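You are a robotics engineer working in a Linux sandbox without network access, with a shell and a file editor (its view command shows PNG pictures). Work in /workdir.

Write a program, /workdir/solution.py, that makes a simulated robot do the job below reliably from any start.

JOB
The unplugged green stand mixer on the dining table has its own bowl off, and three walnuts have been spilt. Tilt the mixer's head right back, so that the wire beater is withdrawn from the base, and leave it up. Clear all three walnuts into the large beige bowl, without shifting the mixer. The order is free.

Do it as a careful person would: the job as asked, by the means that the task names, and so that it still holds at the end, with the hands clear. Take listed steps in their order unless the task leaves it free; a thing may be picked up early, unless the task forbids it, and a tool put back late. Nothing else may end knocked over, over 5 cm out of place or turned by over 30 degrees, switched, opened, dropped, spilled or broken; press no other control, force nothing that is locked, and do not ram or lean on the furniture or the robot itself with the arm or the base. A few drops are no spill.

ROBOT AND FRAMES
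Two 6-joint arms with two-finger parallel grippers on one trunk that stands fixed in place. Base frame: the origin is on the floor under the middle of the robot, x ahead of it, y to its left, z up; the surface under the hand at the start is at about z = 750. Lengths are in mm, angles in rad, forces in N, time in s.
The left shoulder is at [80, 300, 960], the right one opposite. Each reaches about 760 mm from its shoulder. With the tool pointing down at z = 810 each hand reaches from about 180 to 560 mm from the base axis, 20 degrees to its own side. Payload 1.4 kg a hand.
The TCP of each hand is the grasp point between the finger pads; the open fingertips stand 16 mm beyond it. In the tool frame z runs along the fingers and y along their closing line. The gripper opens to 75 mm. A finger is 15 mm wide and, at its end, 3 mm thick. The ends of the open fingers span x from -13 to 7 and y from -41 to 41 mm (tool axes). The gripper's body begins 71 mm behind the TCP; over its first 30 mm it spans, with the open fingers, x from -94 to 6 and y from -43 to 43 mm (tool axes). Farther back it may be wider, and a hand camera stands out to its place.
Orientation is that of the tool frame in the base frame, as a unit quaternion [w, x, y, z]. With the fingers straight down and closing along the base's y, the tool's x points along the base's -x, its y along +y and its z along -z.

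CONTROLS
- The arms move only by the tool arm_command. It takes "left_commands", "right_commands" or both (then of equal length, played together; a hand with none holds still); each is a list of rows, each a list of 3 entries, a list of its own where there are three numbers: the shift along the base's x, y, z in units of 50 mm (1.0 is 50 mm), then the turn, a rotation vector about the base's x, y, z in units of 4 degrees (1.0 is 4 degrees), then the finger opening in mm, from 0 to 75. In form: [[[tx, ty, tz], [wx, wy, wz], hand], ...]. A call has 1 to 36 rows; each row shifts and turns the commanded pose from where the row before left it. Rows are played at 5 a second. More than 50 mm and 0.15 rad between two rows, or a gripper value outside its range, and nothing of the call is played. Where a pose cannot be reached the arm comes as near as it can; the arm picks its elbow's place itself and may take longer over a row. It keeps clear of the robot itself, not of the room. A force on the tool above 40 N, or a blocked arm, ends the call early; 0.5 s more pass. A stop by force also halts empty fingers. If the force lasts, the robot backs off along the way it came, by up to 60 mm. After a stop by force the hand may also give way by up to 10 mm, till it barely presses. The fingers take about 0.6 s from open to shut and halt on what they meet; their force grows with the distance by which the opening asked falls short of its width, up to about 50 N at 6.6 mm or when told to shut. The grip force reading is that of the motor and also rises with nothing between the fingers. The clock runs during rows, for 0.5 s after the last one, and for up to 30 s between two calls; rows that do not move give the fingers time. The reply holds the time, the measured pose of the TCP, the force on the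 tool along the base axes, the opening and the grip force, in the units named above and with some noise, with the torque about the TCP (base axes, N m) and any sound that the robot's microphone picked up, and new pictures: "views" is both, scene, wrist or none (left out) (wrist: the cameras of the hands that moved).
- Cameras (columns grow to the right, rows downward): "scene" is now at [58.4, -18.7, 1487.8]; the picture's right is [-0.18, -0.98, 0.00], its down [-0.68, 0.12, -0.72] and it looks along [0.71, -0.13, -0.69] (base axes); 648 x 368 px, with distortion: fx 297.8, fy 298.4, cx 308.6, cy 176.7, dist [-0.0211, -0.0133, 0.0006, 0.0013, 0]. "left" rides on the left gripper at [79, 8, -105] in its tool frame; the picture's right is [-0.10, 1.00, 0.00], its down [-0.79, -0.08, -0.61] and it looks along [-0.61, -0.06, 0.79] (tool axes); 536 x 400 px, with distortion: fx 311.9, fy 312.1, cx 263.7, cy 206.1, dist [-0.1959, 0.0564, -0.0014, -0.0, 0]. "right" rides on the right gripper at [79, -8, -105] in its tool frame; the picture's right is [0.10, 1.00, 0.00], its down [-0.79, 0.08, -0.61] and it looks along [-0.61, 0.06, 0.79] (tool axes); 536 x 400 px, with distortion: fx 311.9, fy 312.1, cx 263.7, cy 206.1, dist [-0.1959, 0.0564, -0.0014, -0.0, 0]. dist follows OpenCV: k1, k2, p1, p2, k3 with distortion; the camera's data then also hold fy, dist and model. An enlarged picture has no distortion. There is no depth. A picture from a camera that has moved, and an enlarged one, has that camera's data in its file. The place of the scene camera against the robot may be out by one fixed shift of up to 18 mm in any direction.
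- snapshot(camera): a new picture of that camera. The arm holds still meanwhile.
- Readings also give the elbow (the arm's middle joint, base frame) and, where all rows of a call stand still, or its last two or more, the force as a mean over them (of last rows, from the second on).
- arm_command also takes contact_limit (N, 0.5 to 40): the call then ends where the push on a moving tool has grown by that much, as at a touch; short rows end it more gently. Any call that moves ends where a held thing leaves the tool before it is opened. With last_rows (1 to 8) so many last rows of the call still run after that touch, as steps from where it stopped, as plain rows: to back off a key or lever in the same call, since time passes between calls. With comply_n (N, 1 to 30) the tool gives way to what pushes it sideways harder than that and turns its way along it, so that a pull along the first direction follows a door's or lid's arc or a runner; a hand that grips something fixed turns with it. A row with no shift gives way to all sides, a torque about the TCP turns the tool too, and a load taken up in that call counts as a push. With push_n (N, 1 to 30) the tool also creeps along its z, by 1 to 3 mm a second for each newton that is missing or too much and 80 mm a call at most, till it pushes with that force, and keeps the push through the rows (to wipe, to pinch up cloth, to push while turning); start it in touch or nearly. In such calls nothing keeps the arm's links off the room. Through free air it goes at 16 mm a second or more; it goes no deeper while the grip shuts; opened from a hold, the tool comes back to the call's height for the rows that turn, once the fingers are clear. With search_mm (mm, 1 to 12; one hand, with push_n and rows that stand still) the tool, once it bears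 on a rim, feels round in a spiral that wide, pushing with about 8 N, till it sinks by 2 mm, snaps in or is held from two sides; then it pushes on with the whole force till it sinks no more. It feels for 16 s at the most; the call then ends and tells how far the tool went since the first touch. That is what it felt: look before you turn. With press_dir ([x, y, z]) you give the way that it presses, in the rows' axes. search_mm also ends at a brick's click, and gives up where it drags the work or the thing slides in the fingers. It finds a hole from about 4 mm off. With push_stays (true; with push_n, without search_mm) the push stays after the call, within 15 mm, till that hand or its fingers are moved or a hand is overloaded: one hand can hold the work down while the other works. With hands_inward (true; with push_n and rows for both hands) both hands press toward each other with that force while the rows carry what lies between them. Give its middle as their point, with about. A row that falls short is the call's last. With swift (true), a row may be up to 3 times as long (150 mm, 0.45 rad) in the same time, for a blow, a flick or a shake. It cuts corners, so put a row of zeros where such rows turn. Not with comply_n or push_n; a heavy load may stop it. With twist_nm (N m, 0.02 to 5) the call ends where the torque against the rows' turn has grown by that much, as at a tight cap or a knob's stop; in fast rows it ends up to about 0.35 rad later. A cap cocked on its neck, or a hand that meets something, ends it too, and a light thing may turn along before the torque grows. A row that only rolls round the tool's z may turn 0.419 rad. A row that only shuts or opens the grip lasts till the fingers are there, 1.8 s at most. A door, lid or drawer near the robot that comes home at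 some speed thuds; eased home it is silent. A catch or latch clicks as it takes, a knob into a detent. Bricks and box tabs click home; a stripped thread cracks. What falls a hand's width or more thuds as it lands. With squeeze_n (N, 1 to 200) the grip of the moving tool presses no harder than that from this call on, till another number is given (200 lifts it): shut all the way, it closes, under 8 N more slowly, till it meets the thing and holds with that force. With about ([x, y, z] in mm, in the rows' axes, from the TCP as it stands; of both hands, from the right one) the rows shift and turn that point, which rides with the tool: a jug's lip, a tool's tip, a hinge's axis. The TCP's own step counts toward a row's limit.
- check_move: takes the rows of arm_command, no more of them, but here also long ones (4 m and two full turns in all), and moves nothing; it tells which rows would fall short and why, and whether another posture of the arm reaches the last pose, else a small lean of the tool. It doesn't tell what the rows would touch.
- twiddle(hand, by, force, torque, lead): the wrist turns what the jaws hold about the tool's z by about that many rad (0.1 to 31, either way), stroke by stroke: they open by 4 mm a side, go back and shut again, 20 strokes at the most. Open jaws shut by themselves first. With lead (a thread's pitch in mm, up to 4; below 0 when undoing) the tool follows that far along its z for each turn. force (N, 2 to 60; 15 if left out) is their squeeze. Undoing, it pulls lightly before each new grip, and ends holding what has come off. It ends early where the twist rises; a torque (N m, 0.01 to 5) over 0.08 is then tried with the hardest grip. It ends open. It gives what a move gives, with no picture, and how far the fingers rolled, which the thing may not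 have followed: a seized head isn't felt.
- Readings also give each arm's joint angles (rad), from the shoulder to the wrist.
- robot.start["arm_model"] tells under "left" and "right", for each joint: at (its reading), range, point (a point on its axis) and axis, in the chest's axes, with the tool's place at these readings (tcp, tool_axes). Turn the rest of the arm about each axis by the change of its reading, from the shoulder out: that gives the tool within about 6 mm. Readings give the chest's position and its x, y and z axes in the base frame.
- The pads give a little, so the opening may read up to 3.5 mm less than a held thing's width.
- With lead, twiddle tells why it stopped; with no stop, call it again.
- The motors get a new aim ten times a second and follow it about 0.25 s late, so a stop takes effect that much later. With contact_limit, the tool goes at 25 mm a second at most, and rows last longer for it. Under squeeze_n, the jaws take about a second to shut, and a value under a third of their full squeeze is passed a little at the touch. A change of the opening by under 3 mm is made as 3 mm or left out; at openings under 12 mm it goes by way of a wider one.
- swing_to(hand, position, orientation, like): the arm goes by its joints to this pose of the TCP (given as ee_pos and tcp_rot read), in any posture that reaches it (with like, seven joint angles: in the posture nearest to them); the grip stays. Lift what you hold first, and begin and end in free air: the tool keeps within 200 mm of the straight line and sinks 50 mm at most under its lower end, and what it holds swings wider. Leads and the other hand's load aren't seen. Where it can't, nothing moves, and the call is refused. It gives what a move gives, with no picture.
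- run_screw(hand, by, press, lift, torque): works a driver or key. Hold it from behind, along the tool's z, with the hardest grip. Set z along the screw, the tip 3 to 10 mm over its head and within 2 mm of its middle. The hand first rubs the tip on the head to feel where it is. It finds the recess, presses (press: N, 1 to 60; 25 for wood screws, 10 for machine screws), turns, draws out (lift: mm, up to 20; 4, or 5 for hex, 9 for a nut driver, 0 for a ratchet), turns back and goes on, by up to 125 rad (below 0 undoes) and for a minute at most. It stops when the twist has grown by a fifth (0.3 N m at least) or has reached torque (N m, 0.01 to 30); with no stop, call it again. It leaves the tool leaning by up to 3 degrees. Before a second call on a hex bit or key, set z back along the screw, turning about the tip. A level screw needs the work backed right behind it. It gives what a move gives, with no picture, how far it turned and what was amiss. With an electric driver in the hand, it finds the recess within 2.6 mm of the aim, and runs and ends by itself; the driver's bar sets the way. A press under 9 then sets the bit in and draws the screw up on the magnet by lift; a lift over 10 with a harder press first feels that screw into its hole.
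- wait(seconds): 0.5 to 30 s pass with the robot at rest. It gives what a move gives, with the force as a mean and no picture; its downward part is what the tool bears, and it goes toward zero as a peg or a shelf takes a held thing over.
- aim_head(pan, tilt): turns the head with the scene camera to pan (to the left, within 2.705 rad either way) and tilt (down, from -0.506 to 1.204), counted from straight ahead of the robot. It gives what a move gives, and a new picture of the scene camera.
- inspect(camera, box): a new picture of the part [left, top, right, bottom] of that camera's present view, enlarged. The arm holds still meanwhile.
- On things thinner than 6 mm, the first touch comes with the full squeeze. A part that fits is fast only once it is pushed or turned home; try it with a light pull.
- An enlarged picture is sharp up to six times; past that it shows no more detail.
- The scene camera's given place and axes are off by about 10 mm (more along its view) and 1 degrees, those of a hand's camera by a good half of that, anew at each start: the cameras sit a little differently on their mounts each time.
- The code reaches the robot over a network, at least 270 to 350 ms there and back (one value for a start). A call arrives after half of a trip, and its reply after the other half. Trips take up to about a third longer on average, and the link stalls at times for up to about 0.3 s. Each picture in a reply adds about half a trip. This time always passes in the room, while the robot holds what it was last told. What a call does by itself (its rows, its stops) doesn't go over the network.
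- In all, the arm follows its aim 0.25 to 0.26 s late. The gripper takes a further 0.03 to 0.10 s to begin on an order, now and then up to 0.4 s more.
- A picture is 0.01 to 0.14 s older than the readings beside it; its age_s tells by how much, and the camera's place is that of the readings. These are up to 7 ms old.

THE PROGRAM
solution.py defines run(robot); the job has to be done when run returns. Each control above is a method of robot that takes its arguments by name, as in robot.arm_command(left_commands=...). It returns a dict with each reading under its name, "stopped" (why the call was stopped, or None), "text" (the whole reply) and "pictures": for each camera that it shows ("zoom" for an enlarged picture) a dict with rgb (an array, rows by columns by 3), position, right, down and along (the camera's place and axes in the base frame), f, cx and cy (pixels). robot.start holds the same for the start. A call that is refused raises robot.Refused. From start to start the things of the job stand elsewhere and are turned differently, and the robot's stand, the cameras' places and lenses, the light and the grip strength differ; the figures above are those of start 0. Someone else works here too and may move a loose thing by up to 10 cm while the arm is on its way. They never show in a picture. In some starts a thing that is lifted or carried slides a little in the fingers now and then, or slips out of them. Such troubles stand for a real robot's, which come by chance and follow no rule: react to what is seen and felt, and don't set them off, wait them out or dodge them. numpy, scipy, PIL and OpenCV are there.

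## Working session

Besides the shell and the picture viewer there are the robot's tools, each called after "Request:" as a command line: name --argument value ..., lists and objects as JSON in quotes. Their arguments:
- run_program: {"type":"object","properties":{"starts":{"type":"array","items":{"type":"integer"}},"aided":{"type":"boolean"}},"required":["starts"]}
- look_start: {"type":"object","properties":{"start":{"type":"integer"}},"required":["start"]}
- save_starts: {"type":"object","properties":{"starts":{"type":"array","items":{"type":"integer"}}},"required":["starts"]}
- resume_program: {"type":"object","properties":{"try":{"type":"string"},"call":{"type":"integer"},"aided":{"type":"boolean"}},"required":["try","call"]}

Start 0 reads:
time: 0.0
left_ee_pos: [397.5, 297.3, 884.9]
left_tcp_rot: [0.001, 0.005, 1.0, -0.003]
left_contact_force: [0.3, 0.5, -0.3]
left_torque: [-0.03, 0.0, 0.02]
left_grip_width: 74.9
left_finger_force: 0.1
left_joint angles: [0.005, 0.468, 0.0, 1.627, 1.045, 1.566, -0.003]
left_elbow: [199.1, 299.0, 1196.0]
right_ee_pos: [396.5, -299.7, 884.7]
right_tcp_rot: [-0.001, -0.005, 1.0, -0.003]
right_contact_force: [0.1, 0.9, 0.2]
right_torque: [0.01, -0.01, 0.0]
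right_grip_width: 74.9
right_finger_force: 0.0
right_joint angles: [0.005, 0.466, 0.0, 1.63, 1.047, 1.578, -0.005]
right_elbow: [199.0, -299.1, 1196.1]
chest position: [0.0, 0.0, 959.9]
chest axes: [[1.0, 0.0, 0.0], [0.0, 1.0, 0.0], [0.0, 0.0, 1.0]]
head pan, tilt: [-0.178, 0.764]
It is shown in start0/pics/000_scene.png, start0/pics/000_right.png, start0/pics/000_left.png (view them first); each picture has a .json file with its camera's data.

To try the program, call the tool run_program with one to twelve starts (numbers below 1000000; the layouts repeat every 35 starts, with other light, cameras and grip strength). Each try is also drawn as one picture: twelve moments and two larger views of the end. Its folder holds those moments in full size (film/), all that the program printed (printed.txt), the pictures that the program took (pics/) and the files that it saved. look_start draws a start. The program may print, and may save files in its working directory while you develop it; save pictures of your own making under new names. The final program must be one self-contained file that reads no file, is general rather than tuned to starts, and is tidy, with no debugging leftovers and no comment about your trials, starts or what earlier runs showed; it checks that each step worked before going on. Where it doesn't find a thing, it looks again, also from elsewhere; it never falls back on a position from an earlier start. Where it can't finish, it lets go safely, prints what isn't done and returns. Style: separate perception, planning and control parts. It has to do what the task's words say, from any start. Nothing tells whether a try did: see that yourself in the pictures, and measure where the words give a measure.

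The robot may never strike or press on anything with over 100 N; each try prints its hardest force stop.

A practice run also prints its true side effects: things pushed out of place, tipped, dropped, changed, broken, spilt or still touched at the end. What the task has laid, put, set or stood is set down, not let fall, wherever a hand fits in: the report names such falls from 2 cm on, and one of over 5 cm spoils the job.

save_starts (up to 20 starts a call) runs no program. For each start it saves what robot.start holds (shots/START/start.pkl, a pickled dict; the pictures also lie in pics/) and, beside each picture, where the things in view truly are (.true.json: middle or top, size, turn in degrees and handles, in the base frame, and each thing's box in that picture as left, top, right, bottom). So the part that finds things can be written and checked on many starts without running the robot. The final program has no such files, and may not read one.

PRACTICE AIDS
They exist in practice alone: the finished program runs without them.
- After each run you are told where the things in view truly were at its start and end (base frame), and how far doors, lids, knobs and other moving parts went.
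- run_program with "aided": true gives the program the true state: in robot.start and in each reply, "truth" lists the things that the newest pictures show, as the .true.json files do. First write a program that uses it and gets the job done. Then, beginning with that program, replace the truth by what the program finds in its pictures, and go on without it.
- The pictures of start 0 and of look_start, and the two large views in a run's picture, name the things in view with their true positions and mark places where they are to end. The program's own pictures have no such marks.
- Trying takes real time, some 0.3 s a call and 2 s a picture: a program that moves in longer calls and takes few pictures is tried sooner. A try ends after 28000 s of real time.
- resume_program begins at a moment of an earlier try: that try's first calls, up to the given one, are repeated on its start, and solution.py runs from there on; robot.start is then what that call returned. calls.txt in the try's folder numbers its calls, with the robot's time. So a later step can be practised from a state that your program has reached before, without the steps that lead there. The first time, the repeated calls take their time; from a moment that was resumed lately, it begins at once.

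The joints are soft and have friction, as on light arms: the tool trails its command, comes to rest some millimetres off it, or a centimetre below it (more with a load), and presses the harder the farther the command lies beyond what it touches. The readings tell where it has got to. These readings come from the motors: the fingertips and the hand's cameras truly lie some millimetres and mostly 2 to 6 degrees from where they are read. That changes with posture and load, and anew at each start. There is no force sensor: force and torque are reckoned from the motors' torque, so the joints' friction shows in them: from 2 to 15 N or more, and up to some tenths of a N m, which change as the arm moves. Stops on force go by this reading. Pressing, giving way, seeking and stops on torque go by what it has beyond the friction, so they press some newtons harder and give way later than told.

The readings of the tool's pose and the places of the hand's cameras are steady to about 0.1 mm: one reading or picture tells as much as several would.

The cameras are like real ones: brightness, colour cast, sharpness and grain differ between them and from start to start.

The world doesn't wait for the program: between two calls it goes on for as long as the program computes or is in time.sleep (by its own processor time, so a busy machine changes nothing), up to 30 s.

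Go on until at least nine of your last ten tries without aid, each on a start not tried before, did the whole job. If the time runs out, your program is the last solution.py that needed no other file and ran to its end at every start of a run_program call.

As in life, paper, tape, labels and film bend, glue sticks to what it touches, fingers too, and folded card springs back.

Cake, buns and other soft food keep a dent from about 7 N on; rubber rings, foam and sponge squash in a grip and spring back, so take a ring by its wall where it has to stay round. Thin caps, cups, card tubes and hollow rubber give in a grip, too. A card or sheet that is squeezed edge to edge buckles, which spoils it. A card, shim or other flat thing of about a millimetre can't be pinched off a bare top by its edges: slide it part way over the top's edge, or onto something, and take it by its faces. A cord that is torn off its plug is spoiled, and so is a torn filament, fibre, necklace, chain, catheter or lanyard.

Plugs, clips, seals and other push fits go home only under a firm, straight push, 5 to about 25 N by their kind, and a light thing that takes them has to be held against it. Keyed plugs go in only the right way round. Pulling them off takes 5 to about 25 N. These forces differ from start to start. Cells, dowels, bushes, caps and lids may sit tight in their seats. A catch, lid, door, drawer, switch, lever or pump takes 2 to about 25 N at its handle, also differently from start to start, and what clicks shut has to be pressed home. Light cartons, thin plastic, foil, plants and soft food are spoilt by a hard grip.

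```bash
cd /workdir; ls -laR . | head -60; nproc; free -g; python3 -c "import numpy, scipy, cv2, PIL, sys; print(sys.version, numpy.__version__, scipy.__version__, cv2.__version__, PIL.__version__)"; for f in start0/pics/*.json; do echo $f; cat $f; echo; done
```

```text
.:
total 16
drwxr-xr-x  4 agent agent 4096 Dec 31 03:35 .
drwxr-xr-x 22 root  root  4096 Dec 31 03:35 ..
drwxr-xr-x  2 agent agent 4096 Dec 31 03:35 pics
drwxr-xr-x  3 agent agent 4096 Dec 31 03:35 start0

./pics:
total 8
drwxr-xr-x 2 agent agent 4096 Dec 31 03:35 .
drwxr-xr-x 4 agent agent 4096 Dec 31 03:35 ..

./start0:
total 12
drwxr-xr-x 3 agent agent 4096 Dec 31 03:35 .
drwxr-xr-x 4 agent agent 4096 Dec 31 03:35 ..
drwxr-xr-x 2 agent agent 4096 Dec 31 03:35 pics

./start0/pics:
total 880
drwxr-xr-x 2 agent agent   4096 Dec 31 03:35 .
drwxr-xr-x 3 agent agent   4096 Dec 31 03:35 ..
-rw-r--r-- 1 agent agent    274 Jan  1  1970 000_left.json
-rw-r--r-- 1 agent agent 267378 Jan  1  1970 000_left.png
-rw-r--r-- 1 agent agent    274 Jan  1  1970 000_right.json
-rw-r--r-- 1 agent agent 250979 Jan  1  1970 000_right.png
-rw-r--r-- 1 agent agent    275 Jan  1  1970 000_scene.json
-rw-r--r-- 1 agent agent 355885 Jan  1  1970 000_scene.png
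2
               total        used        free      shared  buff/cache   available
Mem:               3           0           3           0           0           3
Swap:              0           0           0
3.13.15 (main, Aug  5 2026, 12:25:43) [GCC 15.3.0] 2.3.5 1.16.1 4.12.0 12.3.0
start0/pics/000_left.json
{"position": [318.4, 307.1, 990.3], "right": [0.1067, 0.9943, -0.0045], "down": [0.7847, -0.0814, 0.6146], "along": [0.6107, -0.0691, -0.7888], "f": 311.9, "cx": 263.7, "cy": 206.1, "fy": 312.1, "dist": [-0.1959, 0.0564, -0.0014, -0.0, 0], "model": "radial", "age_s": 0.028}
start0/pics/000_right.json
{"position": [317.8, -306.8, 989.2], "right": [-0.1075, 0.9942, -0.0066], "down": [0.7865, 0.0891, 0.6111], "along": [0.6082, 0.0605, -0.7915], "f": 311.9, "cx": 263.7, "cy": 206.1, "fy": 312.1, "dist": [-0.1959, 0.0564, -0.0014, -0.0, 0], "model": "radial", "age_s": 0.034}
start0/pics/000_scene.json
{"position": [58.4, -18.7, 1487.8], "right": [-0.1767, -0.9843, 0.0], "down": [-0.6815, 0.1223, -0.7215], "along": [0.7102, -0.1275, -0.6924], "f": 297.8, "cx": 308.6, "cy": 176.7, "fy": 298.4, "dist": [-0.0211, -0.0133, 0.0006, 0.0013, 0], "model": "radial", "age_s": 0.036}
```

View /workdir/start0/pics/000_scene.png

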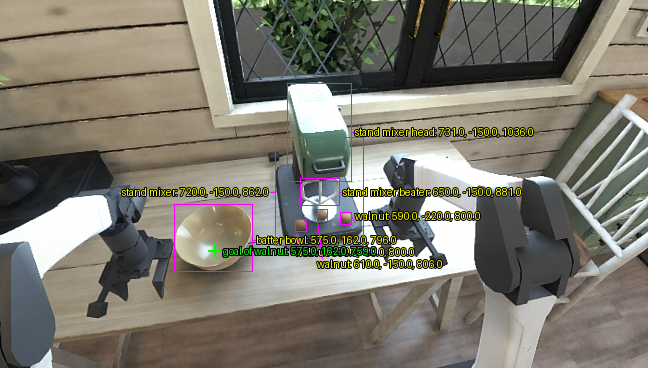

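View /workdir/start0/pics/000_right.png

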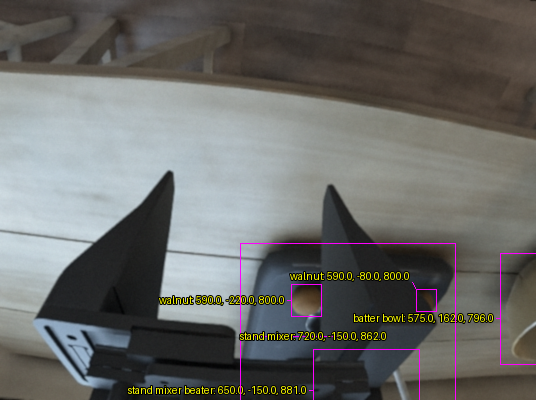

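View /workdir/start0/pics/000_left.png

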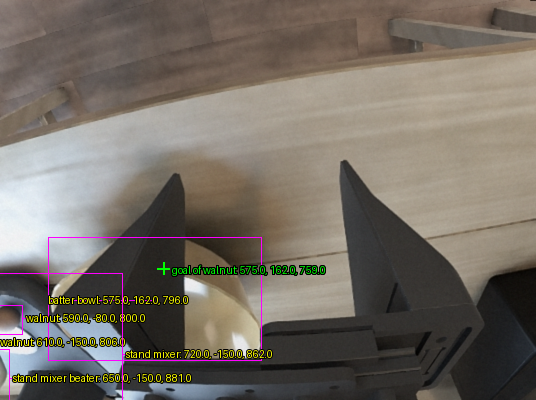

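Request:
save_starts --starts '[0,1,2,3,4,5,6,7,8,9,10,11,12,13,14,15,16,17,18,19]'

```text
shots/0: start.pkl, pics/000_scene.true.json, pics/000_right.true.json, pics/000_left.true.json
shots/1: start.pkl, pics/000_scene.true.json, pics/000_right.true.json, pics/000_left.true.json
shots/2: start.pkl, pics/000_scene.true.json, pics/000_right.true.json, pics/000_left.true.json
shots/3: start.pkl, pics/000_scene.true.json, pics/000_right.true.json, pics/000_left.true.json
shots/4: start.pkl, pics/000_scene.true.json, pics/000_right.true.json, pics/000_left.true.json
shots/5: start.pkl, pics/000_scene.true.json, pics/000_right.true.json, pics/000_left.true.json
shots/6: start.pkl, pics/000_scene.true.json, pics/000_right.true.json, pics/000_left.true.json
shots/7: start.pkl, pics/000_scene.true.json, pics/000_right.true.json, pics/000_left.true.json
shots/8: start.pkl, pics/000_scene.true.json, pics/000_right.true.json, pics/000_left.true.json
shots/9: start.pkl, pics/000_scene.true.json, pics/000_right.true.json, pics/000_left.true.json
shots/10: start.pkl, pics/000_scene.true.json, pics/000_right.true.json, pics/000_left.true.json
shots/11: start.pkl, pics/000_scene.true.json, pics/000_right.true.json, pics/000_left.true.json
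shots/12: start.pkl, pics/000_scene.true.json, pics/000_right.true.json, pics/000_left.true.json
shots/13: start.pkl, pics/000_scene.true.json, pics/000_right.true.json, pics/000_left.true.json
shots/14: start.pkl, pics/000_scene.true.json, pics/000_right.true.json, pics/000_left.true.json
shots/15: start.pkl, pics/000_scene.true.json, pics/000_right.true.json, pics/000_left.true.json
shots/16: start.pkl, pics/000_scene.true.json, pics/000_right.true.json, pics/000_left.true.json
shots/17: start.pkl, pics/000_scene.true.json, pics/000_right.true.json, pics/000_left.true.json
shots/18: start.pkl, pics/000_scene.true.json, pics/000_right.true.json, pics/000_left.true.json
shots/19: start.pkl, pics/000_scene.true.json, pics/000_right.true.json, pics/000_left.true.json
```

```bash
cd /workdir; ls -R shots | head -30; cat shots/0/*.true.json shots/0/pics/*.true.json 2>/dev/null | head -100
```

```text
shots:
0
1
10
11
12
13
14
15
16
17
18
19
2
3
4
5
6
7
8
9

shots/0:
pics
start.pkl

shots/0/pics:
000_left.json
000_left.png
000_left.true.json
{"time_s": 0.0, "things": [{"name": "stand mixer head", "centre": [731.0, -150.0, 1036.0], "handles": [[554.0, -150.0, 1038.0]], "moves": "turns", "axis": [0.0, 1.0, 0.0], "pivot": [855.0, -150.0, 982.0], "now": -0.0, "shut_open": [0.0, 50.0]}, {"name": "walnut", "centre": [590.0, -220.0, 800.0], "size": [34.0, 34.0, 31.0], "yaw": 0.0, "tilt": 0, "foot_top_z": [785.0, 816.0]}, {"name": "batter bowl", "centre": [575.0, 162.0, 796.0], "size": [210.0, 200.0, 91.0], "yaw": 28.0, "tilt": 0, "foot_top_z": [750.0, 841.0], "box": [48, 237, 261, 360]}, {"name": "walnut", "centre": [590.0, -80.0, 800.0], "size": [34.0, 34.0, 31.0], "yaw": 0.0, "tilt": 0, "foot_top_z": [785.0, 816.0], "box": [-11, 305, 22, 334]}, {"name": "walnut", "centre": [610.0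, -150.0, 806.0], "size": [34.0, 34.0, 31.0], "yaw": 0.0, "tilt": 0, "foot_top_z": [790.0, 821.0], "box": [-16, 322, -8, 340]}, {"name": "stand mixer beater", "centre": [650.0, -150.0, 881.0], "moves": "turns", "axis": [0.0, 0.0, 1.0], "pivot": [650.0, -150.0, 938.0], "now": 0.0, "shut_open": [0.0, 180.0], "box": [-15, 349, 9, 410]}, {"name": "stand mixer", "centre": [720.0, -150.0, 862.0], "size": [254.0, 350.0, 224.0], "yaw": -90.0, "tilt": 0, "foot_top_z": [750.0, 974.0], "box": [-18, 273, 122, 420]}]}{"time_s": 0.0, "things": [{"name": "stand mixer head", "centre": [731.0, -150.0, 1036.0], "handles": [[554.0, -150.0, 1038.0]], "moves": "turns", "axis": [0.0, 1.0, 0.0], "pivot": [855.0, -150.0, 982.0], "now": -0.0, "shut_open": [0.0, 50.0]}, {"name": "walnut", "centre": [590.0, -220.0, 800.0], "size": [34.0, 34.0, 31.0], "yaw": 0.0, "tilt": 0, "foot_top_z": [785.0, 816.0], "box": [291, 284, 321, 316]}, {"name": "batter bowl", "centre": [575.0, 162.0, 796.0], "size": [210.0, 200.0, 91.0], "yaw": 28.0, "tilt": 0, "foot_top_z": [750.0, 841.0], "box": [500, 253, 547, 364]}, {"name": "walnut", "centre": [590.0, -80.0, 800.0], "size": [34.0, 34.0, 31.0], "yaw": 0.0, "tilt": 0, "foot_top_z": [785.0, 816.0], "box": [416, 289, 436, 311]}, {"name": "walnut", "centre": [610.0, -150.0, 806.0], "size": [34.0, 34.0, 31.0], "yaw": 0.0, "tilt": 0, "foot_top_z": [790.0, 821.0]}, {"name": "stand mixer beater", "centre": [650.0, -150.0, 881.0], "moves": "turns", "axis": [0.0, 0.0, 1.0], "pivot": [650.0, -150.0, 938.0], "now": 0.0, "shut_open": [0.0, 180.0], "box": [313, 349, 419, 426]}, {"name": "stand mixer", "centre": [720.0, -150.0, 862.0], "size": [254.0, 350.0, 224.0], "yaw": -90.0, "tilt": 0, "foot_top_z": [750.0, 974.0], "box": [240, 243, 455, 427]}]}{"time_s": 0.0, "things": [{"name":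 "stand mixer head", "centre": [731.0, -150.0, 1036.0], "handles": [[554.0, -150.0, 1038.0]], "moves": "turns", "axis": [0.0, 1.0, 0.0], "pivot": [855.0, -150.0, 982.0], "now": -0.0, "shut_open": [0.0, 50.0], "box": [287, 83, 351, 181]}, {"name": "walnut", "centre": [590.0, -220.0, 800.0], "size": [34.0, 34.0, 31.0], "yaw": 0.0, "tilt": 0, "foot_top_z": [785.0, 816.0], "box": [340, 212, 351, 224]}, {"name": "batter bowl", "centre": [575.0, 162.0, 796.0], "size": [210.0, 200.0, 91.0], "yaw": 28.0, "tilt": 0, "foot_top_z": [750.0, 841.0], "box": [174, 204, 252, 271]}, {"name": "walnut", "centre": [590.0, -80.0, 800.0], "size": [34.0, 34.0, 31.0], "yaw": 0.0, "tilt": 0, "foot_top_z": [785.0, 816.0], "box": [295, 219, 306, 231]}, {"name": "walnut", "centre": [610.0, -150.0, 806.0], "size": [34.0, 34.0, 31.0], "yaw": 0.0, "tilt": 0, "foot_top_z": [790.0, 821.0], "box": [317, 209, 327, 221]}, {"name": "stand mixer beater", "centre": [650.0, -150.0, 881.0], "moves": "turns", "axis": [0.0, 0.0, 1.0], "pivot": [650.0, -150.0, 938.0], "now": 0.0, "shut_open": [0.0, 180.0], "box": [300, 178, 339, 205]}, {"name": "stand mixer", "centre": [720.0, -150.0, 862.0], "size": [254.0, 350.0, 224.0], "yaw": -90.0, "tilt": 0, "foot_top_z": [750.0, 974.0], "box": [275, 137, 363, 245]}]}
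```

Request:
save_starts --starts '[20,21,22,23,24,25,26,27,28,29,30,31,32,33,34,35,36,37,38,39]'

```text
shots/20: start.pkl, pics/000_scene.true.json, pics/000_right.true.json, pics/000_left.true.json
shots/21: start.pkl, pics/000_scene.true.json, pics/000_right.true.json, pics/000_left.true.json
shots/22: start.pkl, pics/000_scene.true.json, pics/000_right.true.json, pics/000_left.true.json
shots/23: start.pkl, pics/000_scene.true.json, pics/000_right.true.json, pics/000_left.true.json
shots/24: start.pkl, pics/000_scene.true.json, pics/000_right.true.json, pics/000_left.true.json
shots/25: start.pkl, pics/000_scene.true.json, pics/000_right.true.json, pics/000_left.true.json
shots/26: start.pkl, pics/000_scene.true.json, pics/000_right.true.json, pics/000_left.true.json
shots/27: start.pkl, pics/000_scene.true.json, pics/000_right.true.json, pics/000_left.true.json
shots/28: start.pkl, pics/000_scene.true.json, pics/000_right.true.json, pics/000_left.true.json
shots/29: start.pkl, pics/000_scene.true.json, pics/000_right.true.json, pics/000_left.true.json
shots/30: start.pkl, pics/000_scene.true.json, pics/000_right.true.json, pics/000_left.true.json
shots/31: start.pkl, pics/000_scene.true.json, pics/000_right.true.json, pics/000_left.true.json
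shots/32: start.pkl, pics/000_scene.true.json, pics/000_right.true.json, pics/000_left.true.json
shots/33: start.pkl, pics/000_scene.true.json, pics/000_right.true.json, pics/000_left.true.json
shots/34: start.pkl, pics/000_scene.true.json, pics/000_right.true.json, pics/000_left.true.json
shots/35: start.pkl, pics/000_scene.true.json, pics/000_right.true.json, pics/000_left.true.json
shots/36: start.pkl, pics/000_scene.true.json, pics/000_right.true.json, pics/000_left.true.json
shots/37: start.pkl, pics/000_scene.true.json, pics/000_right.true.json, pics/000_left.true.json
shots/38: start.pkl, pics/000_scene.true.json, pics/000_right.true.json, pics/000_left.true.json
shots/39: start.pkl, pics/000_scene.true.json, pics/000_right.true.json, pics/000_left.true.json
```

```bash
cd /workdir; cat > /tmp/a.py <<'E'
import json,pickle,numpy as np
for s in range(40):
    t=json.load(open(f'shots/{s}/pics/000_scene.true.json'))['things']
    st=pickle.load(open(f'shots/{s}/start.pkl','rb'))
    print(s, 'L',st['left_ee_pos'],'cam',np.round(st['pictures']['scene']['position']), st['head pan, tilt'] if 'head pan, tilt' in st else '')
    for x in t:
        print('    ',{k:v for k,v in x.items() if k not in('box','moves','tilt')})
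st=pickle.load(open(f'shots/0/start.pkl','rb'))
for k,v in st.items():
    if k!='pictures': print(k,v)
print({k:(v if k!='rgb' else v.shape) for k,v in st['pictures']['left'].items()})
E
python3 /tmp/a.py > /tmp/a.txt; head -64 /tmp/a.txt; tail -50 /tmp/a.txt
```

```text
0 L [397.5, 297.3, 884.9] cam [  58.  -19. 1488.] [-0.178, 0.764]
     {'name': 'stand mixer head', 'centre': [731.0, -150.0, 1036.0], 'handles': [[554.0, -150.0, 1038.0]], 'axis': [0.0, 1.0, 0.0], 'pivot': [855.0, -150.0, 982.0], 'now': -0.0, 'shut_open': [0.0, 50.0]}
     {'name': 'walnut', 'centre': [590.0, -220.0, 800.0], 'size': [34.0, 34.0, 31.0], 'yaw': 0.0, 'foot_top_z': [785.0, 816.0]}
     {'name': 'batter bowl', 'centre': [575.0, 162.0, 796.0], 'size': [210.0, 200.0, 91.0], 'yaw': 28.0, 'foot_top_z': [750.0, 841.0]}
     {'name': 'walnut', 'centre': [590.0, -80.0, 800.0], 'size': [34.0, 34.0, 31.0], 'yaw': 0.0, 'foot_top_z': [785.0, 816.0]}
     {'name': 'walnut', 'centre': [610.0, -150.0, 806.0], 'size': [34.0, 34.0, 31.0], 'yaw': 0.0, 'foot_top_z': [790.0, 821.0]}
     {'name': 'stand mixer beater', 'centre': [650.0, -150.0, 881.0], 'axis': [0.0, 0.0, 1.0], 'pivot': [650.0, -150.0, 938.0], 'now': 0.0, 'shut_open': [0.0, 180.0]}
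     {'name': 'stand mixer', 'centre': [720.0, -150.0, 862.0], 'size': [254.0, 350.0, 224.0], 'yaw': -90.0, 'foot_top_z': [750.0, 974.0]}
1 L [397.7, 299.5, 885.0] cam [  57.    4. 1483.] [0.037, 0.808]
     {'name': 'stand mixer head', 'centre': [681.0, -100.0, 1036.0], 'handles': [[504.0, -100.0, 1038.0]], 'axis': [0.0, 1.0, 0.0], 'pivot': [805.0, -100.0, 982.0], 'now': -0.0, 'shut_open': [0.0, 50.0]}
     {'name': 'walnut', 'centre': [540.0, -170.0, 800.0], 'size': [34.0, 34.0, 31.0], 'yaw': 0.0, 'foot_top_z': [785.0, 816.0]}
     {'name': 'batter bowl', 'centre': [552.0, 191.0, 796.0], 'size': [210.0, 200.0, 91.0], 'yaw': -163.0, 'foot_top_z': [750.0, 841.0]}
     {'name': 'walnut', 'centre': [540.0, -30.0, 800.0], 'size': [34.0, 34.0, 31.0], 'yaw': 0.0, 'foot_top_z': [785.0, 816.0]}
     {'name': 'walnut', 'centre': [560.0, -100.0, 806.0], 'size': [34.0, 34.0, 31.0], 'yaw': 0.0, 'foot_top_z': [790.0, 821.0]}
     {'name': 'stand mixer beater', 'centre': [600.0, -100.0, 881.0], 'axis': [0.0, 0.0, 1.0], 'pivot': [600.0, -100.0, 938.0], 'now': 0.0, 'shut_open': [0.0, 180.0]}
     {'name': 'stand mixer', 'centre': [670.0, -100.0, 862.0], 'size': [254.0, 350.0, 224.0], 'yaw': -90.0, 'foot_top_z': [750.0, 974.0]}
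2 L [396.9, 297.9, 884.7] cam [  52.   42. 1488.] [0.403, 0.764]
     {'name': 'stand mixer head', 'centre': [681.0, 0.0, 1036.0], 'handles': [[504.0, 0.0, 1038.0]], 'axis': [0.0, 1.0, 0.0], 'pivot': [805.0, 0.0, 982.0], 'now': -0.0, 'shut_open': [0.0, 50.0]}
     {'name': 'walnut', 'centre': [540.0, -70.0, 800.0], 'size': [34.0, 34.0, 31.0], 'yaw': 0.0, 'foot_top_z': [785.0, 816.0]}
     {'name': 'batter bowl', 'centre': [473.0, 280.0, 796.0], 'size': [210.0, 200.0, 91.0], 'yaw': -17.0, 'foot_top_z': [750.0, 841.0]}
     {'name': 'walnut', 'centre': [540.0, 70.0, 800.0], 'size': [34.0, 34.0, 31.0], 'yaw': 0.0, 'foot_top_z': [785.0, 816.0]}
     {'name': 'walnut', 'centre': [560.0, 0.0, 806.0], 'size': [34.0, 34.0, 31.0], 'yaw': 0.0, 'foot_top_z': [790.0, 821.0]}
     {'name': 'stand mixer beater', 'centre': [600.0, 0.0, 881.0], 'axis': [0.0, 0.0, 1.0], 'pivot': [600.0, 0.0, 938.0], 'now': 0.0, 'shut_open': [0.0, 180.0]}
     {'name': 'stand mixer', 'centre': [670.0, 0.0, 862.0], 'size': [254.0, 350.0, 224.0], 'yaw': -90.0, 'foot_top_z': [750.0, 974.0]}
3 L [398.3, 302.6, 886.2] cam [  66.   -3. 1498.] [-0.028, 0.668]
     {'name': 'stand mixer head', 'centre': [681.0, -100.0, 1036.0], 'handles': [[504.0, -100.0, 1038.0]], 'axis': [0.0, 1.0, 0.0], 'pivot': [805.0, -100.0, 982.0], 'now': -0.0, 'shut_open': [0.0, 50.0]}
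     {'name': 'walnut', 'centre': [540.0, -170.0, 800.0], 'size': [34.0, 34.0, 31.0], 'yaw': 0.0, 'foot_top_z': [785.0, 816.0]}
     {'name': 'batter bowl', 'centre': [566.0, 226.0, 796.0], 'size': [210.0, 200.0, 91.0], 'yaw': 162.0, 'foot_top_z': [750.0, 841.0]}
     {'name': 'walnut', 'centre': [540.0, -30.0, 800.0], 'size': [34.0, 34.0, 31.0], 'yaw': 0.0, 'foot_top_z': [785.0, 816.0]}
     {'name': 'walnut', 'centre': [560.0, -100.0, 806.0], 'size': [34.0, 34.0, 31.0], 'yaw': 0.0, 'foot_top_z': [790.0, 821.0]}
     {'name': 'stand mixer beater', 'centre': [600.0, -100.0, 881.0], 'axis': [0.0, 0.0, 1.0], 'pivot': [600.0, -100.0, 938.0], 'now': 0.0, 'shut_open': [0.0, 180.0]}
     {'name': 'stand mixer', 'centre': [670.0, -100.0, 862.0], 'size': [254.0, 350.0, 224.0], 'yaw': -90.0, 'foot_top_z': [750.0, 974.0]}
     {'name': 'stand mixer speed dial', 'centre': [755.0, -173.0, 1038.0], 'handles': [[755.0, -171.0, 1038.0]], 'axis': [0.0, 1.0, 0.0], 'pivot': [755.0, -162.0, 1038.0], 'now': 0.0, 'shut_open': [0.0, 120.0]}
4 L [398.2, 297.5, 885.1] cam [  57.    5. 1483.] [0.047, 0.806]
     {'name': 'stand mixer head', 'centre': [731.0, -150.0, 1036.0], 'handles': [[554.0, -150.0, 1038.0]], 'axis': [0.0, 1.0, 0.0], 'pivot': [855.0, -150.0, 982.0], 'now': -0.0, 'shut_open': [0.0, 50.0]}
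     {'name': 'walnut', 'centre': [590.0, -220.0, 800.0], 'size': [34.0, 34.0, 31.0], 'yaw': 0.0, 'foot_top_z': [785.0, 816.0]}
     {'name': 'batter bowl', 'centre': [576.0, 177.0, 796.0], 'size': [210.0, 200.0, 91.0], 'yaw': -19.0, 'foot_top_z': [750.0, 841.0]}
     {'name': 'walnut', 'centre': [590.0, -80.0, 800.0], 'size': [34.0, 34.0, 31.0], 'yaw': 0.0, 'foot_top_z': [785.0, 816.0]}
     {'name': 'walnut', 'centre': [610.0, -150.0, 806.0], 'size': [34.0, 34.0, 31.0], 'yaw': 0.0, 'foot_top_z': [790.0, 821.0]}
     {'name': 'stand mixer beater', 'centre': [650.0, -150.0, 881.0], 'axis': [0.0, 0.0, 1.0], 'pivot': [650.0, -150.0, 938.0], 'now': 0.0, 'shut_open': [0.0, 180.0]}
     {'name': 'stand mixer', 'centre': [720.0, -150.0, 862.0], 'size': [254.0, 350.0, 224.0], 'yaw': -90.0, 'foot_top_z': [750.0, 974.0]}
5 L [396.8, 302.7, 885.1] cam [  56.   24. 1485.] [0.227, 0.789]
     {'name': 'stand mixer head', 'centre': [731.0, -150.0, 1036.0], 'handles': [[554.0, -150.0, 1038.0]], 'axis': [0.0, 1.0, 0.0], 'pivot': [855.0, -150.0, 982.0], 'now': -0.0, 'shut_open': [0.0, 50.0]}
     {'name': 'walnut', 'centre': [590.0, -220.0, 800.0], 'size': [34.0, 34.0, 31.0], 'yaw': 0.0, 'foot_top_z': [785.0, 816.0]}
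     {'name': 'batter bowl', 'centre': [584.0, 173.0, 796.0], 'size': [210.0, 200.0, 91.0], 'yaw': 169.0, 'foot_top_z': [750.0, 841.0]}
     {'name': 'walnut', 'centre': [590.0, -80.0, 800.0], 'size': [34.0, 34.0, 31.0], 'yaw': 0.0, 'foot_top_z': [785.0, 816.0]}
     {'name': 'walnut', 'centre': [610.0, -150.0, 806.0], 'size': [34.0, 34.0, 31.0], 'yaw': 0.0, 'foot_top_z': [790.0, 821.0]}
     {'name': 'stand mixer beater', 'centre': [650.0, -150.0, 881.0], 'axis': [0.0, 0.0, 1.0], 'pivot': [650.0, -150.0, 938.0], 'now': 0.0, 'shut_open': [0.0, 180.0]}
     {'name': 'stand mixer', 'centre': [720.0, -150.0, 862.0], 'size': [254.0, 350.0, 224.0], 'yaw': -90.0, 'foot_top_z': [750.0, 974.0]}
6 L [396.6, 300.1, 884.8] cam [  52.   -2. 1476.] [-0.017, 0.881]
     {'name': 'stand mixer head', 'centre': [729.0, 22.0, 1036.0], 'handles': [[604.0, -103.0, 1038.0]], 'axis': [-0.71, 0.71, 0.0], 'pivot': [817.0, 110.0, 982.0], 'now': -0.0, 'shut_open': [0.0, 50.0]}
     {'name': 'walnut', 'centre': [679.0, -127.0, 800.0], 'size': [34.0, 34.0, 31.0], 'yaw': 45.0, 'foot_top_z': [785.0, 816.0]}
     {'name': 'batter bowl', 'centre': [399.0, 123.0, 796.0], 'size': [210.0, 200.0, 91.0], 'yaw': -162.0, 'foot_top_z': [750.0, 841.0]}
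     {'name': 'walnut', 'centre': [580.0, -28.0, 800.0], 'size': [34.0, 34.0, 31.0], 'yaw': 45.0, 'foot_top_z': [785.0, 816.0]}
     {'name': 'walnut', 'centre': [643.0, -64.0, 806.0], 'size': [34.0, 34.0, 31.0], 'yaw': 45.0, 'foot_top_z': [790.0, 821.0]}
     {'name': 'stand mixer beater', 'centre': [672.0, -35.0, 881.0], 'axis': [0.0, 0.0, 1.0], 'pivot': [672.0, -35.0, 938.0], 'now': 0.0, 'shut_open': [0.0, 180.0]}
     {'name': 'stand mixer plug', 'centre': [792.0, 255.0, 771.0], 'size': [36.0, 40.0, 43.0], 'yaw': 45.0, 'foot_top_z': [750.0, 793.0]}
     {'name': 'stand mixer', 'centre': [721.0, 14.0, 862.0], 'size': [254.0, 350.0, 224.0], 'yaw': -45.0, 'foot_top_z': [750.0, 974.0]}
7 L [398.9, 302.4, 886.0] cam [  65.   -6. 1496.] [-0.056, 0.689]
     {'name': 'stand mixer head', 'centre': [681.0, -100.0, 1036.0], 'handles': [[504.0, -100.0, 1038.0]], 'axis': [0.0, 1.0, 0.0], 'pivot': [805.0, -100.0, 982.0], 'now': -0.0, 'shut_open': [0.0, 50.0]}
     {'name': 'walnut', 'centre': [540.0, -170.0, 800.0], 'size': [34.0, 34.0, 31.0], 'yaw': 0.0, 'foot_top_z': [785.0, 816.0]}
     {'name': 'batter bowl', 'centre': [564.0, 227.0, 796.0], 'size': [210.0, 200.0, 91.0], 'yaw': -121.0, 'foot_top_z': [750.0, 841.0]}
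     {'name': 'walnut', 'centre': [540.0, -30.0, 800.0], 'size': [34.0, 34.0, 31.0], 'yaw': 0.0, 'foot_top_z': [785.0, 816.0]}
     {'name': 'walnut', 'centre': [560.0, -100.0, 806.0], 'size': [34.0, 34.0, 31.0], 'yaw': 0.0, 'foot_top_z': [790.0, 821.0]}
     {'name': 'stand mixer head', 'centre': [731.0, -150.0, 1036.0], 'handles': [[554.0, -150.0, 1038.0]], 'axis': [0.0, 1.0, 0.0], 'pivot': [855.0, -150.0, 982.0], 'now': -0.0, 'shut_open': [0.0, 50.0]}
     {'name': 'walnut', 'centre': [590.0, -220.0, 800.0], 'size': [34.0, 34.0, 31.0], 'yaw': 0.0, 'foot_top_z': [785.0, 816.0]}
     {'name': 'batter bowl', 'centre': [576.0, 177.0, 796.0], 'size': [210.0, 200.0, 91.0], 'yaw': -19.0, 'foot_top_z': [750.0, 841.0]}
     {'name': 'walnut', 'centre': [590.0, -80.0, 800.0], 'size': [34.0, 34.0, 31.0], 'yaw': 0.0, 'foot_top_z': [785.0, 816.0]}
     {'name': 'walnut', 'centre': [610.0, -150.0, 806.0], 'size': [34.0, 34.0, 31.0], 'yaw': 0.0, 'foot_top_z': [790.0, 821.0]}
     {'name': 'stand mixer beater', 'centre': [650.0, -150.0, 881.0], 'axis': [0.0, 0.0, 1.0], 'pivot': [650.0, -150.0, 938.0], 'now': 0.0, 'shut_open': [0.0, 180.0]}
     {'name': 'stand mixer', 'centre': [720.0, -150.0, 862.0], 'size': [254.0, 350.0, 224.0], 'yaw': -90.0, 'foot_top_z': [750.0, 974.0]}
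stopped None
text time: 0.0
left_ee_pos: [397.5, 297.3, 884.9]
left_tcp_rot: [0.001, 0.005, 1.0, -0.003]
left_contact_force: [0.3, 0.5, -0.3]
left_torque: [-0.03, 0.0, 0.02]
left_grip_width: 74.9
left_finger_force: 0.1
left_joint angles: [0.005, 0.468, 0.0, 1.627, 1.045, 1.566, -0.003]
left_elbow: [199.1, 299.0, 1196.0]
right_ee_pos: [396.5, -299.7, 884.7]
right_tcp_rot: [-0.001, -0.005, 1.0, -0.003]
right_contact_force: [0.1, 0.9, 0.2]
right_torque: [0.01, -0.01, 0.0]
right_grip_width: 74.9
right_finger_force: 0.0
right_joint angles: [0.005, 0.466, 0.0, 1.63, 1.047, 1.578, -0.005]
right_elbow: [199.0, -299.1, 1196.1]
chest position: [0.0, 0.0, 959.9]
chest axes: [[1.0, 0.0, 0.0], [0.0, 1.0, 0.0], [0.0, 0.0, 1.0]]
head pan, tilt: [-0.178, 0.764]
time 0.0
left_ee_pos [397.5, 297.3, 884.9]
left_tcp_rot [0.001, 0.005, 1.0, -0.003]
left_contact_force [0.3, 0.5, -0.3]
left_torque [-0.03, 0.0, 0.02]
left_grip_width 74.9
left_finger_force 0.1
left_joint angles [0.005, 0.468, 0.0, 1.627, 1.045, 1.566, -0.003]
left_elbow [199.1, 299.0, 1196.0]
right_ee_pos [396.5, -299.7, 884.7]
right_tcp_rot [-0.001, -0.005, 1.0, -0.003]
right_contact_force [0.1, 0.9, 0.2]
right_torque [0.01, -0.01, 0.0]
right_grip_width 74.9
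right_finger_force 0.0
right_joint angles [0.005, 0.466, 0.0, 1.63, 1.047, 1.578, -0.005]
right_elbow [199.0, -299.1, 1196.1]
chest position [0.0, 0.0, 959.9]
chest axes [[1.0, 0.0, 0.0], [0.0, 1.0, 0.0], [0.0, 0.0, 1.0]]
head pan, tilt [-0.178, 0.764]
arm_model {'left': {'at': [0.00559, 0.46757, 0.0, 1.6263, 1.04615, 1.56608, -0.00401], 'range': [[-2.58309, 3.01942], [-1.53589, 2.05949], [0.0, 0.0], [0.03491, 3.05433], [-1.53589, 1.53589], [0.03491, 3.10669], [-2.05949, 2.05949]], 'point': [[60.0, 300.0, -40.9], [80.0, 299.9, 0.0], [80.0, 299.9, 0.0], [199.0, 299.2, 235.7], [441.2, 297.8, 165.3], [480.8, 297.6, 91.4], [441.4, 297.7, 56.0]], 'axis': [[0.0, 0.0, -1.0], [0.0057, 1.0, 0.0], [0.0, 0.0, 0.0], [0.0057, 1.0, 0.0], [0.0057, 1.0, 0.0], [1.0, -0.0057, 0.0017], [-0.0017, 0.0047, 1.0]], 'slides': [False, False, False, False, False, False, False], 'tcp': [397.6, 297.5, -75.1], 'tool_axes': [[-1.0, 0.0097, -0.0017], [0.0098, 0.9999, -0.0047], [0.0017, -0.0047, -1.0]]}, 'right': {'at': [0.00454, 0.46635, 0.0, 1.62996, 1.04702, 1.57708, -0.00471], 'range': [[-2.58309, 3.01942], [-1.53589, 2.05949], [0.0, 0.0], [0.03491, 3.05433], [-1.53589, 1.53589], [0.03491, 3.10669], [-2.05949, 2.05949]], 'point': [[60.0, -300.0, -40.9], [80.0, -299.9, 0.0], [80.0, -299.9, 0.0], [198.7, -299.3, 235.8], [440.7, -298.3, 164.8], [480.1, -298.1, 90.7], [440.6, -298.5, 55.5]], 'axis': [[0.0, 0.0, 1.0], [-0.0045, 1.0, 0.0], [0.0, 0.0, 0.0], [-0.0045, 1.0, 0.0], [-0.0045, 1.0, 0.0], [-1.0, -0.0045, 0.0017], [-0.0017, -0.0063, -1.0]], 'slides': [False, False, False, False, False, False, False], 'tcp': [396.3, -299.7, -75.4], 'tool_axes': [[-1.0, -0.0092, 0.0017], [-0.0092, 0.9999, -0.0063], [-0.0017, -0.0063, -1.0]]}}
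{'position': array([318.4, 307.1, 990.3]), 'right': array([ 0.1067,  0.9943, -0.0045]), 'down': array([ 0.7847, -0.0814,  0.6146]), 'along': array([ 0.6107, -0.0691, -0.7888]), 'f': 311.9, 'cx': 263.7, 'cy': 206.1, 'fy': 312.1, 'dist': array([-0.1959,  0.0564, -0.0014, -0.    ,  0.    ]), 'model': 'radial', 'age_s': 0.028, 'rgb': (400, 536, 3)}
```

```bash
cd /workdir; cat > /tmp/a.py <<'E'
import json,pickle,numpy as np, cv2
ims=[]
for s in range(40):
    t=json.load(open(f'shots/{s}/pics/000_scene.true.json'))['things']
    st=pickle.load(open(f'shots/{s}/start.pkl','rb'))
    d={}
    for x in t: d.setdefault(x['name'],[]).append(x)
    m=d['stand mixer'][0]; b=d['batter bowl'][0]; h=d['stand mixer head'][0]
    yaw=np.radians(m['yaw']+90); R=np.array([[np.cos(yaw),np.sin(yaw)],[-np.sin(yaw),np.cos(yaw)]])
    W=[ (np.round(R@(np.array(w['centre'][:2])-m['centre'][:2])).astype(int).tolist(), w['centre'][2]) for w in d.get('walnut',[])]
    print(s,m['centre'],m['yaw']+90,'bowl',b['centre'],'handle',h['handles'][0],W,[k for k in d if k not in('stand mixer','batter bowl','stand mixer head','walnut','stand mixer beater')])
    im=st['pictures']['scene']['rgb'][:,:,::-1].copy(); cv2.putText(im,str(s),(5,25),0,0.9,(0,0,255),2); ims.append(im)
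print(set(i.shape for i in ims))
for k in range(4):
    sub=ims[k*9:k*9+9]
    cv2.imwrite(f'/tmp/m{k}.png',np.vstack([np.hstack(sub[i*3:i*3+3]) for i in range(3)]))
E
python3 /tmp/a.py
```

```text
0 [720.0, -150.0, 862.0] 0.0 bowl [575.0, 162.0, 796.0] handle [554.0, -150.0, 1038.0] [([-130, -70], 800.0), ([-130, 70], 800.0), ([-110, 0], 806.0)] []
1 [670.0, -100.0, 862.0] 0.0 bowl [552.0, 191.0, 796.0] handle [504.0, -100.0, 1038.0] [([-130, -70], 800.0), ([-130, 70], 800.0), ([-110, 0], 806.0)] []
2 [670.0, 0.0, 862.0] 0.0 bowl [473.0, 280.0, 796.0] handle [504.0, 0.0, 1038.0] [([-130, -70], 800.0), ([-130, 70], 800.0), ([-110, 0], 806.0)] []
3 [670.0, -100.0, 862.0] 0.0 bowl [566.0, 226.0, 796.0] handle [504.0, -100.0, 1038.0] [([-130, -70], 800.0), ([-130, 70], 800.0), ([-110, 0], 806.0)] ['stand mixer speed dial']
4 [720.0, -150.0, 862.0] 0.0 bowl [576.0, 177.0, 796.0] handle [554.0, -150.0, 1038.0] [([-130, -70], 800.0), ([-130, 70], 800.0), ([-110, 0], 806.0)] []
5 [720.0, -150.0, 862.0] 0.0 bowl [584.0, 173.0, 796.0] handle [554.0, -150.0, 1038.0] [([-130, -70], 800.0), ([-130, 70], 800.0), ([-110, 0], 806.0)] []
6 [721.0, 14.0, 862.0] 45.0 bowl [399.0, 123.0, 796.0] handle [604.0, -103.0, 1038.0] [([-129, -70], 800.0), ([-129, 70], 800.0), ([-110, 0], 806.0)] ['stand mixer plug']
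7 [670.0, -100.0, 862.0] 0.0 bowl [564.0, 227.0, 796.0] handle [504.0, -100.0, 1038.0] [([-130, -70], 800.0), ([-130, 70], 800.0), ([-110, 0], 806.0)] []
8 [670.0, 0.0, 862.0] 0.0 bowl [493.0, 273.0, 796.0] handle [504.0, 0.0, 1038.0] [([-130, -70], 800.0), ([-130, 70], 800.0), ([-110, 0], 806.0)] []
9 [686.0, -21.0, 862.0] 45.0 bowl [354.0, 60.0, 796.0] handle [569.0, -139.0, 1038.0] [([-131, -70], 800.0), ([-131, 70], 800.0), ([-110, 0], 806.0)] ['stand mixer plug']
10 [670.0, 0.0, 862.0] 0.0 bowl [460.0, 294.0, 796.0] handle [504.0, 0.0, 1038.0] [([-130, -70], 800.0), ([-130, 70], 800.0), ([-110, 0], 806.0)] []
11 [721.0, 14.0, 862.0] 45.0 bowl [387.0, 64.0, 796.0] handle [604.0, -103.0, 1038.0] [([-129, -70], 800.0), ([-129, 70], 800.0), ([-110, 0], 806.0)] ['stand mixer plug']
12 [686.0, -21.0, 862.0] 45.0 bowl [407.0, 134.0, 796.0] handle [569.0, -139.0, 1038.0] [([-131, -70], 800.0), ([-131, 70], 800.0), ([-110, 0], 806.0)] ['stand mixer plug']
13 [670.0, -100.0, 862.0] 0.0 bowl [545.0, 196.0, 796.0] handle [504.0, -100.0, 1038.0] [([-130, -70], 800.0), ([-130, 70], 800.0), ([-110, 0], 806.0)] []
14 [720.0, -150.0, 862.0] 0.0 bowl [482.0, 169.0, 796.0] handle [554.0, -150.0, 1038.0] [([-130, -70], 800.0), ([-130, 70], 800.0), ([-110, 0], 806.0)] []
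15 [670.0, -100.0, 862.0] 0.0 bowl [535.0, 217.0, 796.0] handle [504.0, -100.0, 1038.0] [([-130, -70], 800.0), ([-130, 70], 800.0), ([-110, 0], 806.0)] []
16 [670.0, -100.0, 862.0] 0.0 bowl [574.0, 216.0, 796.0] handle [504.0, -100.0, 1038.0] [([-130, -70], 800.0), ([-130, 70], 800.0), ([-110, 0], 806.0)] []
17 [670.0, -100.0, 862.0] 0.0 bowl [600.0, 208.0, 796.0] handle [504.0, -100.0, 1038.0] [([-130, -70], 800.0), ([-130, 70], 800.0), ([-110, 0], 806.0)] ['stand mixer speed dial']
18 [721.0, 85.0, 862.0] 45.0 bowl [491.0, 218.0, 796.0] handle [604.0, -32.0, 1038.0] [([-130, -71], 800.0), ([-130, 69], 800.0), ([-110, 0], 806.0)] ['stand mixer plug']
19 [670.0, 0.0, 862.0] 0.0 bowl [471.0, 329.0, 796.0] handle [504.0, 0.0, 1038.0] [([-130, -70], 800.0), ([-130, 70], 800.0), ([-110, 0], 806.0)] ['stand mixer speed dial']
20 [670.0, 0.0, 862.0] 0.0 bowl [502.0, 270.0, 796.0] handle [504.0, 0.0, 1038.0] [([-130, -70], 800.0), ([-130, 70], 800.0), ([-110, 0], 806.0)] []
21 [670.0, -100.0, 862.0] 0.0 bowl [545.0, 181.0, 796.0] handle [504.0, -100.0, 1038.0] [([-130, -70], 800.0), ([-130, 70], 800.0), ([-110, 0], 806.0)] []
22 [721.0, 14.0, 862.0] 45.0 bowl [404.0, 98.0, 796.0] handle [604.0, -103.0, 1038.0] [([-129, -70], 800.0), ([-129, 70], 800.0), ([-110, 0], 806.0)] ['stand mixer plug']
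23 [670.0, 0.0, 862.0] 0.0 bowl [491.0, 300.0, 796.0] handle [504.0, 0.0, 1038.0] [([-130, -70], 800.0), ([-130, 70], 800.0), ([-110, 0], 806.0)] ['stand mixer speed dial']
24 [670.0, -100.0, 862.0] 0.0 bowl [543.0, 228.0, 796.0] handle [504.0, -100.0, 1038.0] [([-130, -70], 800.0), ([-130, 70], 800.0), ([-110, 0], 806.0)] []
25 [670.0, 0.0, 862.0] 0.0 bowl [482.0, 286.0, 796.0] handle [504.0, 0.0, 1038.0] [([-130, -70], 800.0), ([-130, 70], 800.0), ([-110, 0], 806.0)] []
26 [670.0, 0.0, 862.0] 0.0 bowl [477.0, 324.0, 796.0] handle [504.0, 0.0, 1038.0] [([-130, -70], 800.0), ([-130, 70], 800.0), ([-110, 0], 806.0)] ['stand mixer speed dial']
27 [670.0, -100.0, 862.0] 0.0 bowl [600.0, 203.0, 796.0] handle [504.0, -100.0, 1038.0] [([-130, -70], 800.0), ([-130, 70], 800.0), ([-110, 0], 806.0)] []
28 [720.0, -50.0, 862.0] 0.0 bowl [513.0, 271.0, 796.0] handle [554.0, -50.0, 1038.0] [([-130, -70], 800.0), ([-130, 70], 800.0), ([-110, 0], 806.0)] []
29 [615.0, -120.0, 862.0] -45.0 bowl [697.0, 178.0, 796.0] handle [498.0, -3.0, 1038.0] [([-129, -70], 800.0), ([-129, 70], 800.0), ([-110, 0], 806.0)] ['stand mixer speed dial', 'stand mixer cord']
30 [720.0, -150.0, 862.0] 0.0 bowl [583.0, 183.0, 796.0] handle [554.0, -150.0, 1038.0] [([-130, -70], 800.0), ([-130, 70], 800.0), ([-110, 0], 806.0)] []
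31 [670.0, 0.0, 862.0] 0.0 bowl [455.0, 285.0, 796.0] handle [504.0, 0.0, 1038.0] [([-130, -70], 800.0), ([-130, 70], 800.0), ([-110, 0], 806.0)] ['stand mixer speed dial']
32 [720.0, -150.0, 862.0] 0.0 bowl [553.0, 168.0, 796.0] handle [554.0, -150.0, 1038.0] [([-130, -70], 800.0), ([-130, 70], 800.0), ([-110, 0], 806.0)] []
33 [670.0, 0.0, 862.0] 0.0 bowl [541.0, 291.0, 796.0] handle [504.0, 0.0, 1038.0] [([-130, -70], 800.0), ([-130, 70], 800.0), ([-110, 0], 806.0)] ['stand mixer speed dial']
34 [720.0, -150.0, 862.0] 0.0 bowl [563.0, 157.0, 796.0] handle [554.0, -150.0, 1038.0] [([-130, -70], 800.0), ([-130, 70], 800.0), ([-110, 0], 806.0)] []
35 [720.0, -150.0, 862.0] 0.0 bowl [575.0, 162.0, 796.0] handle [554.0, -150.0, 1038.0] [([-130, -70], 800.0), ([-130, 70], 800.0), ([-110, 0], 806.0)] []
36 [670.0, -100.0, 862.0] 0.0 bowl [552.0, 191.0, 796.0] handle [504.0, -100.0, 1038.0] [([-130, -70], 800.0), ([-130, 70], 800.0), ([-110, 0], 806.0)] []
37 [670.0, 0.0, 862.0] 0.0 bowl [473.0, 280.0, 796.0] handle [504.0, 0.0, 1038.0] [([-130, -70], 800.0), ([-130, 70], 800.0), ([-110, 0], 806.0)] []
38 [670.0, -100.0, 862.0] 0.0 bowl [566.0, 226.0, 796.0] handle [504.0, -100.0, 1038.0] [([-130, -70], 800.0), ([-130, 70], 800.0), ([-110, 0], 806.0)] []
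39 [720.0, -150.0, 862.0] 0.0 bowl [576.0, 177.0, 796.0] handle [554.0, -150.0, 1038.0] [([-130, -70], 800.0), ([-130, 70], 800.0), ([-110, 0], 806.0)] []
{(368, 648, 3)}
```

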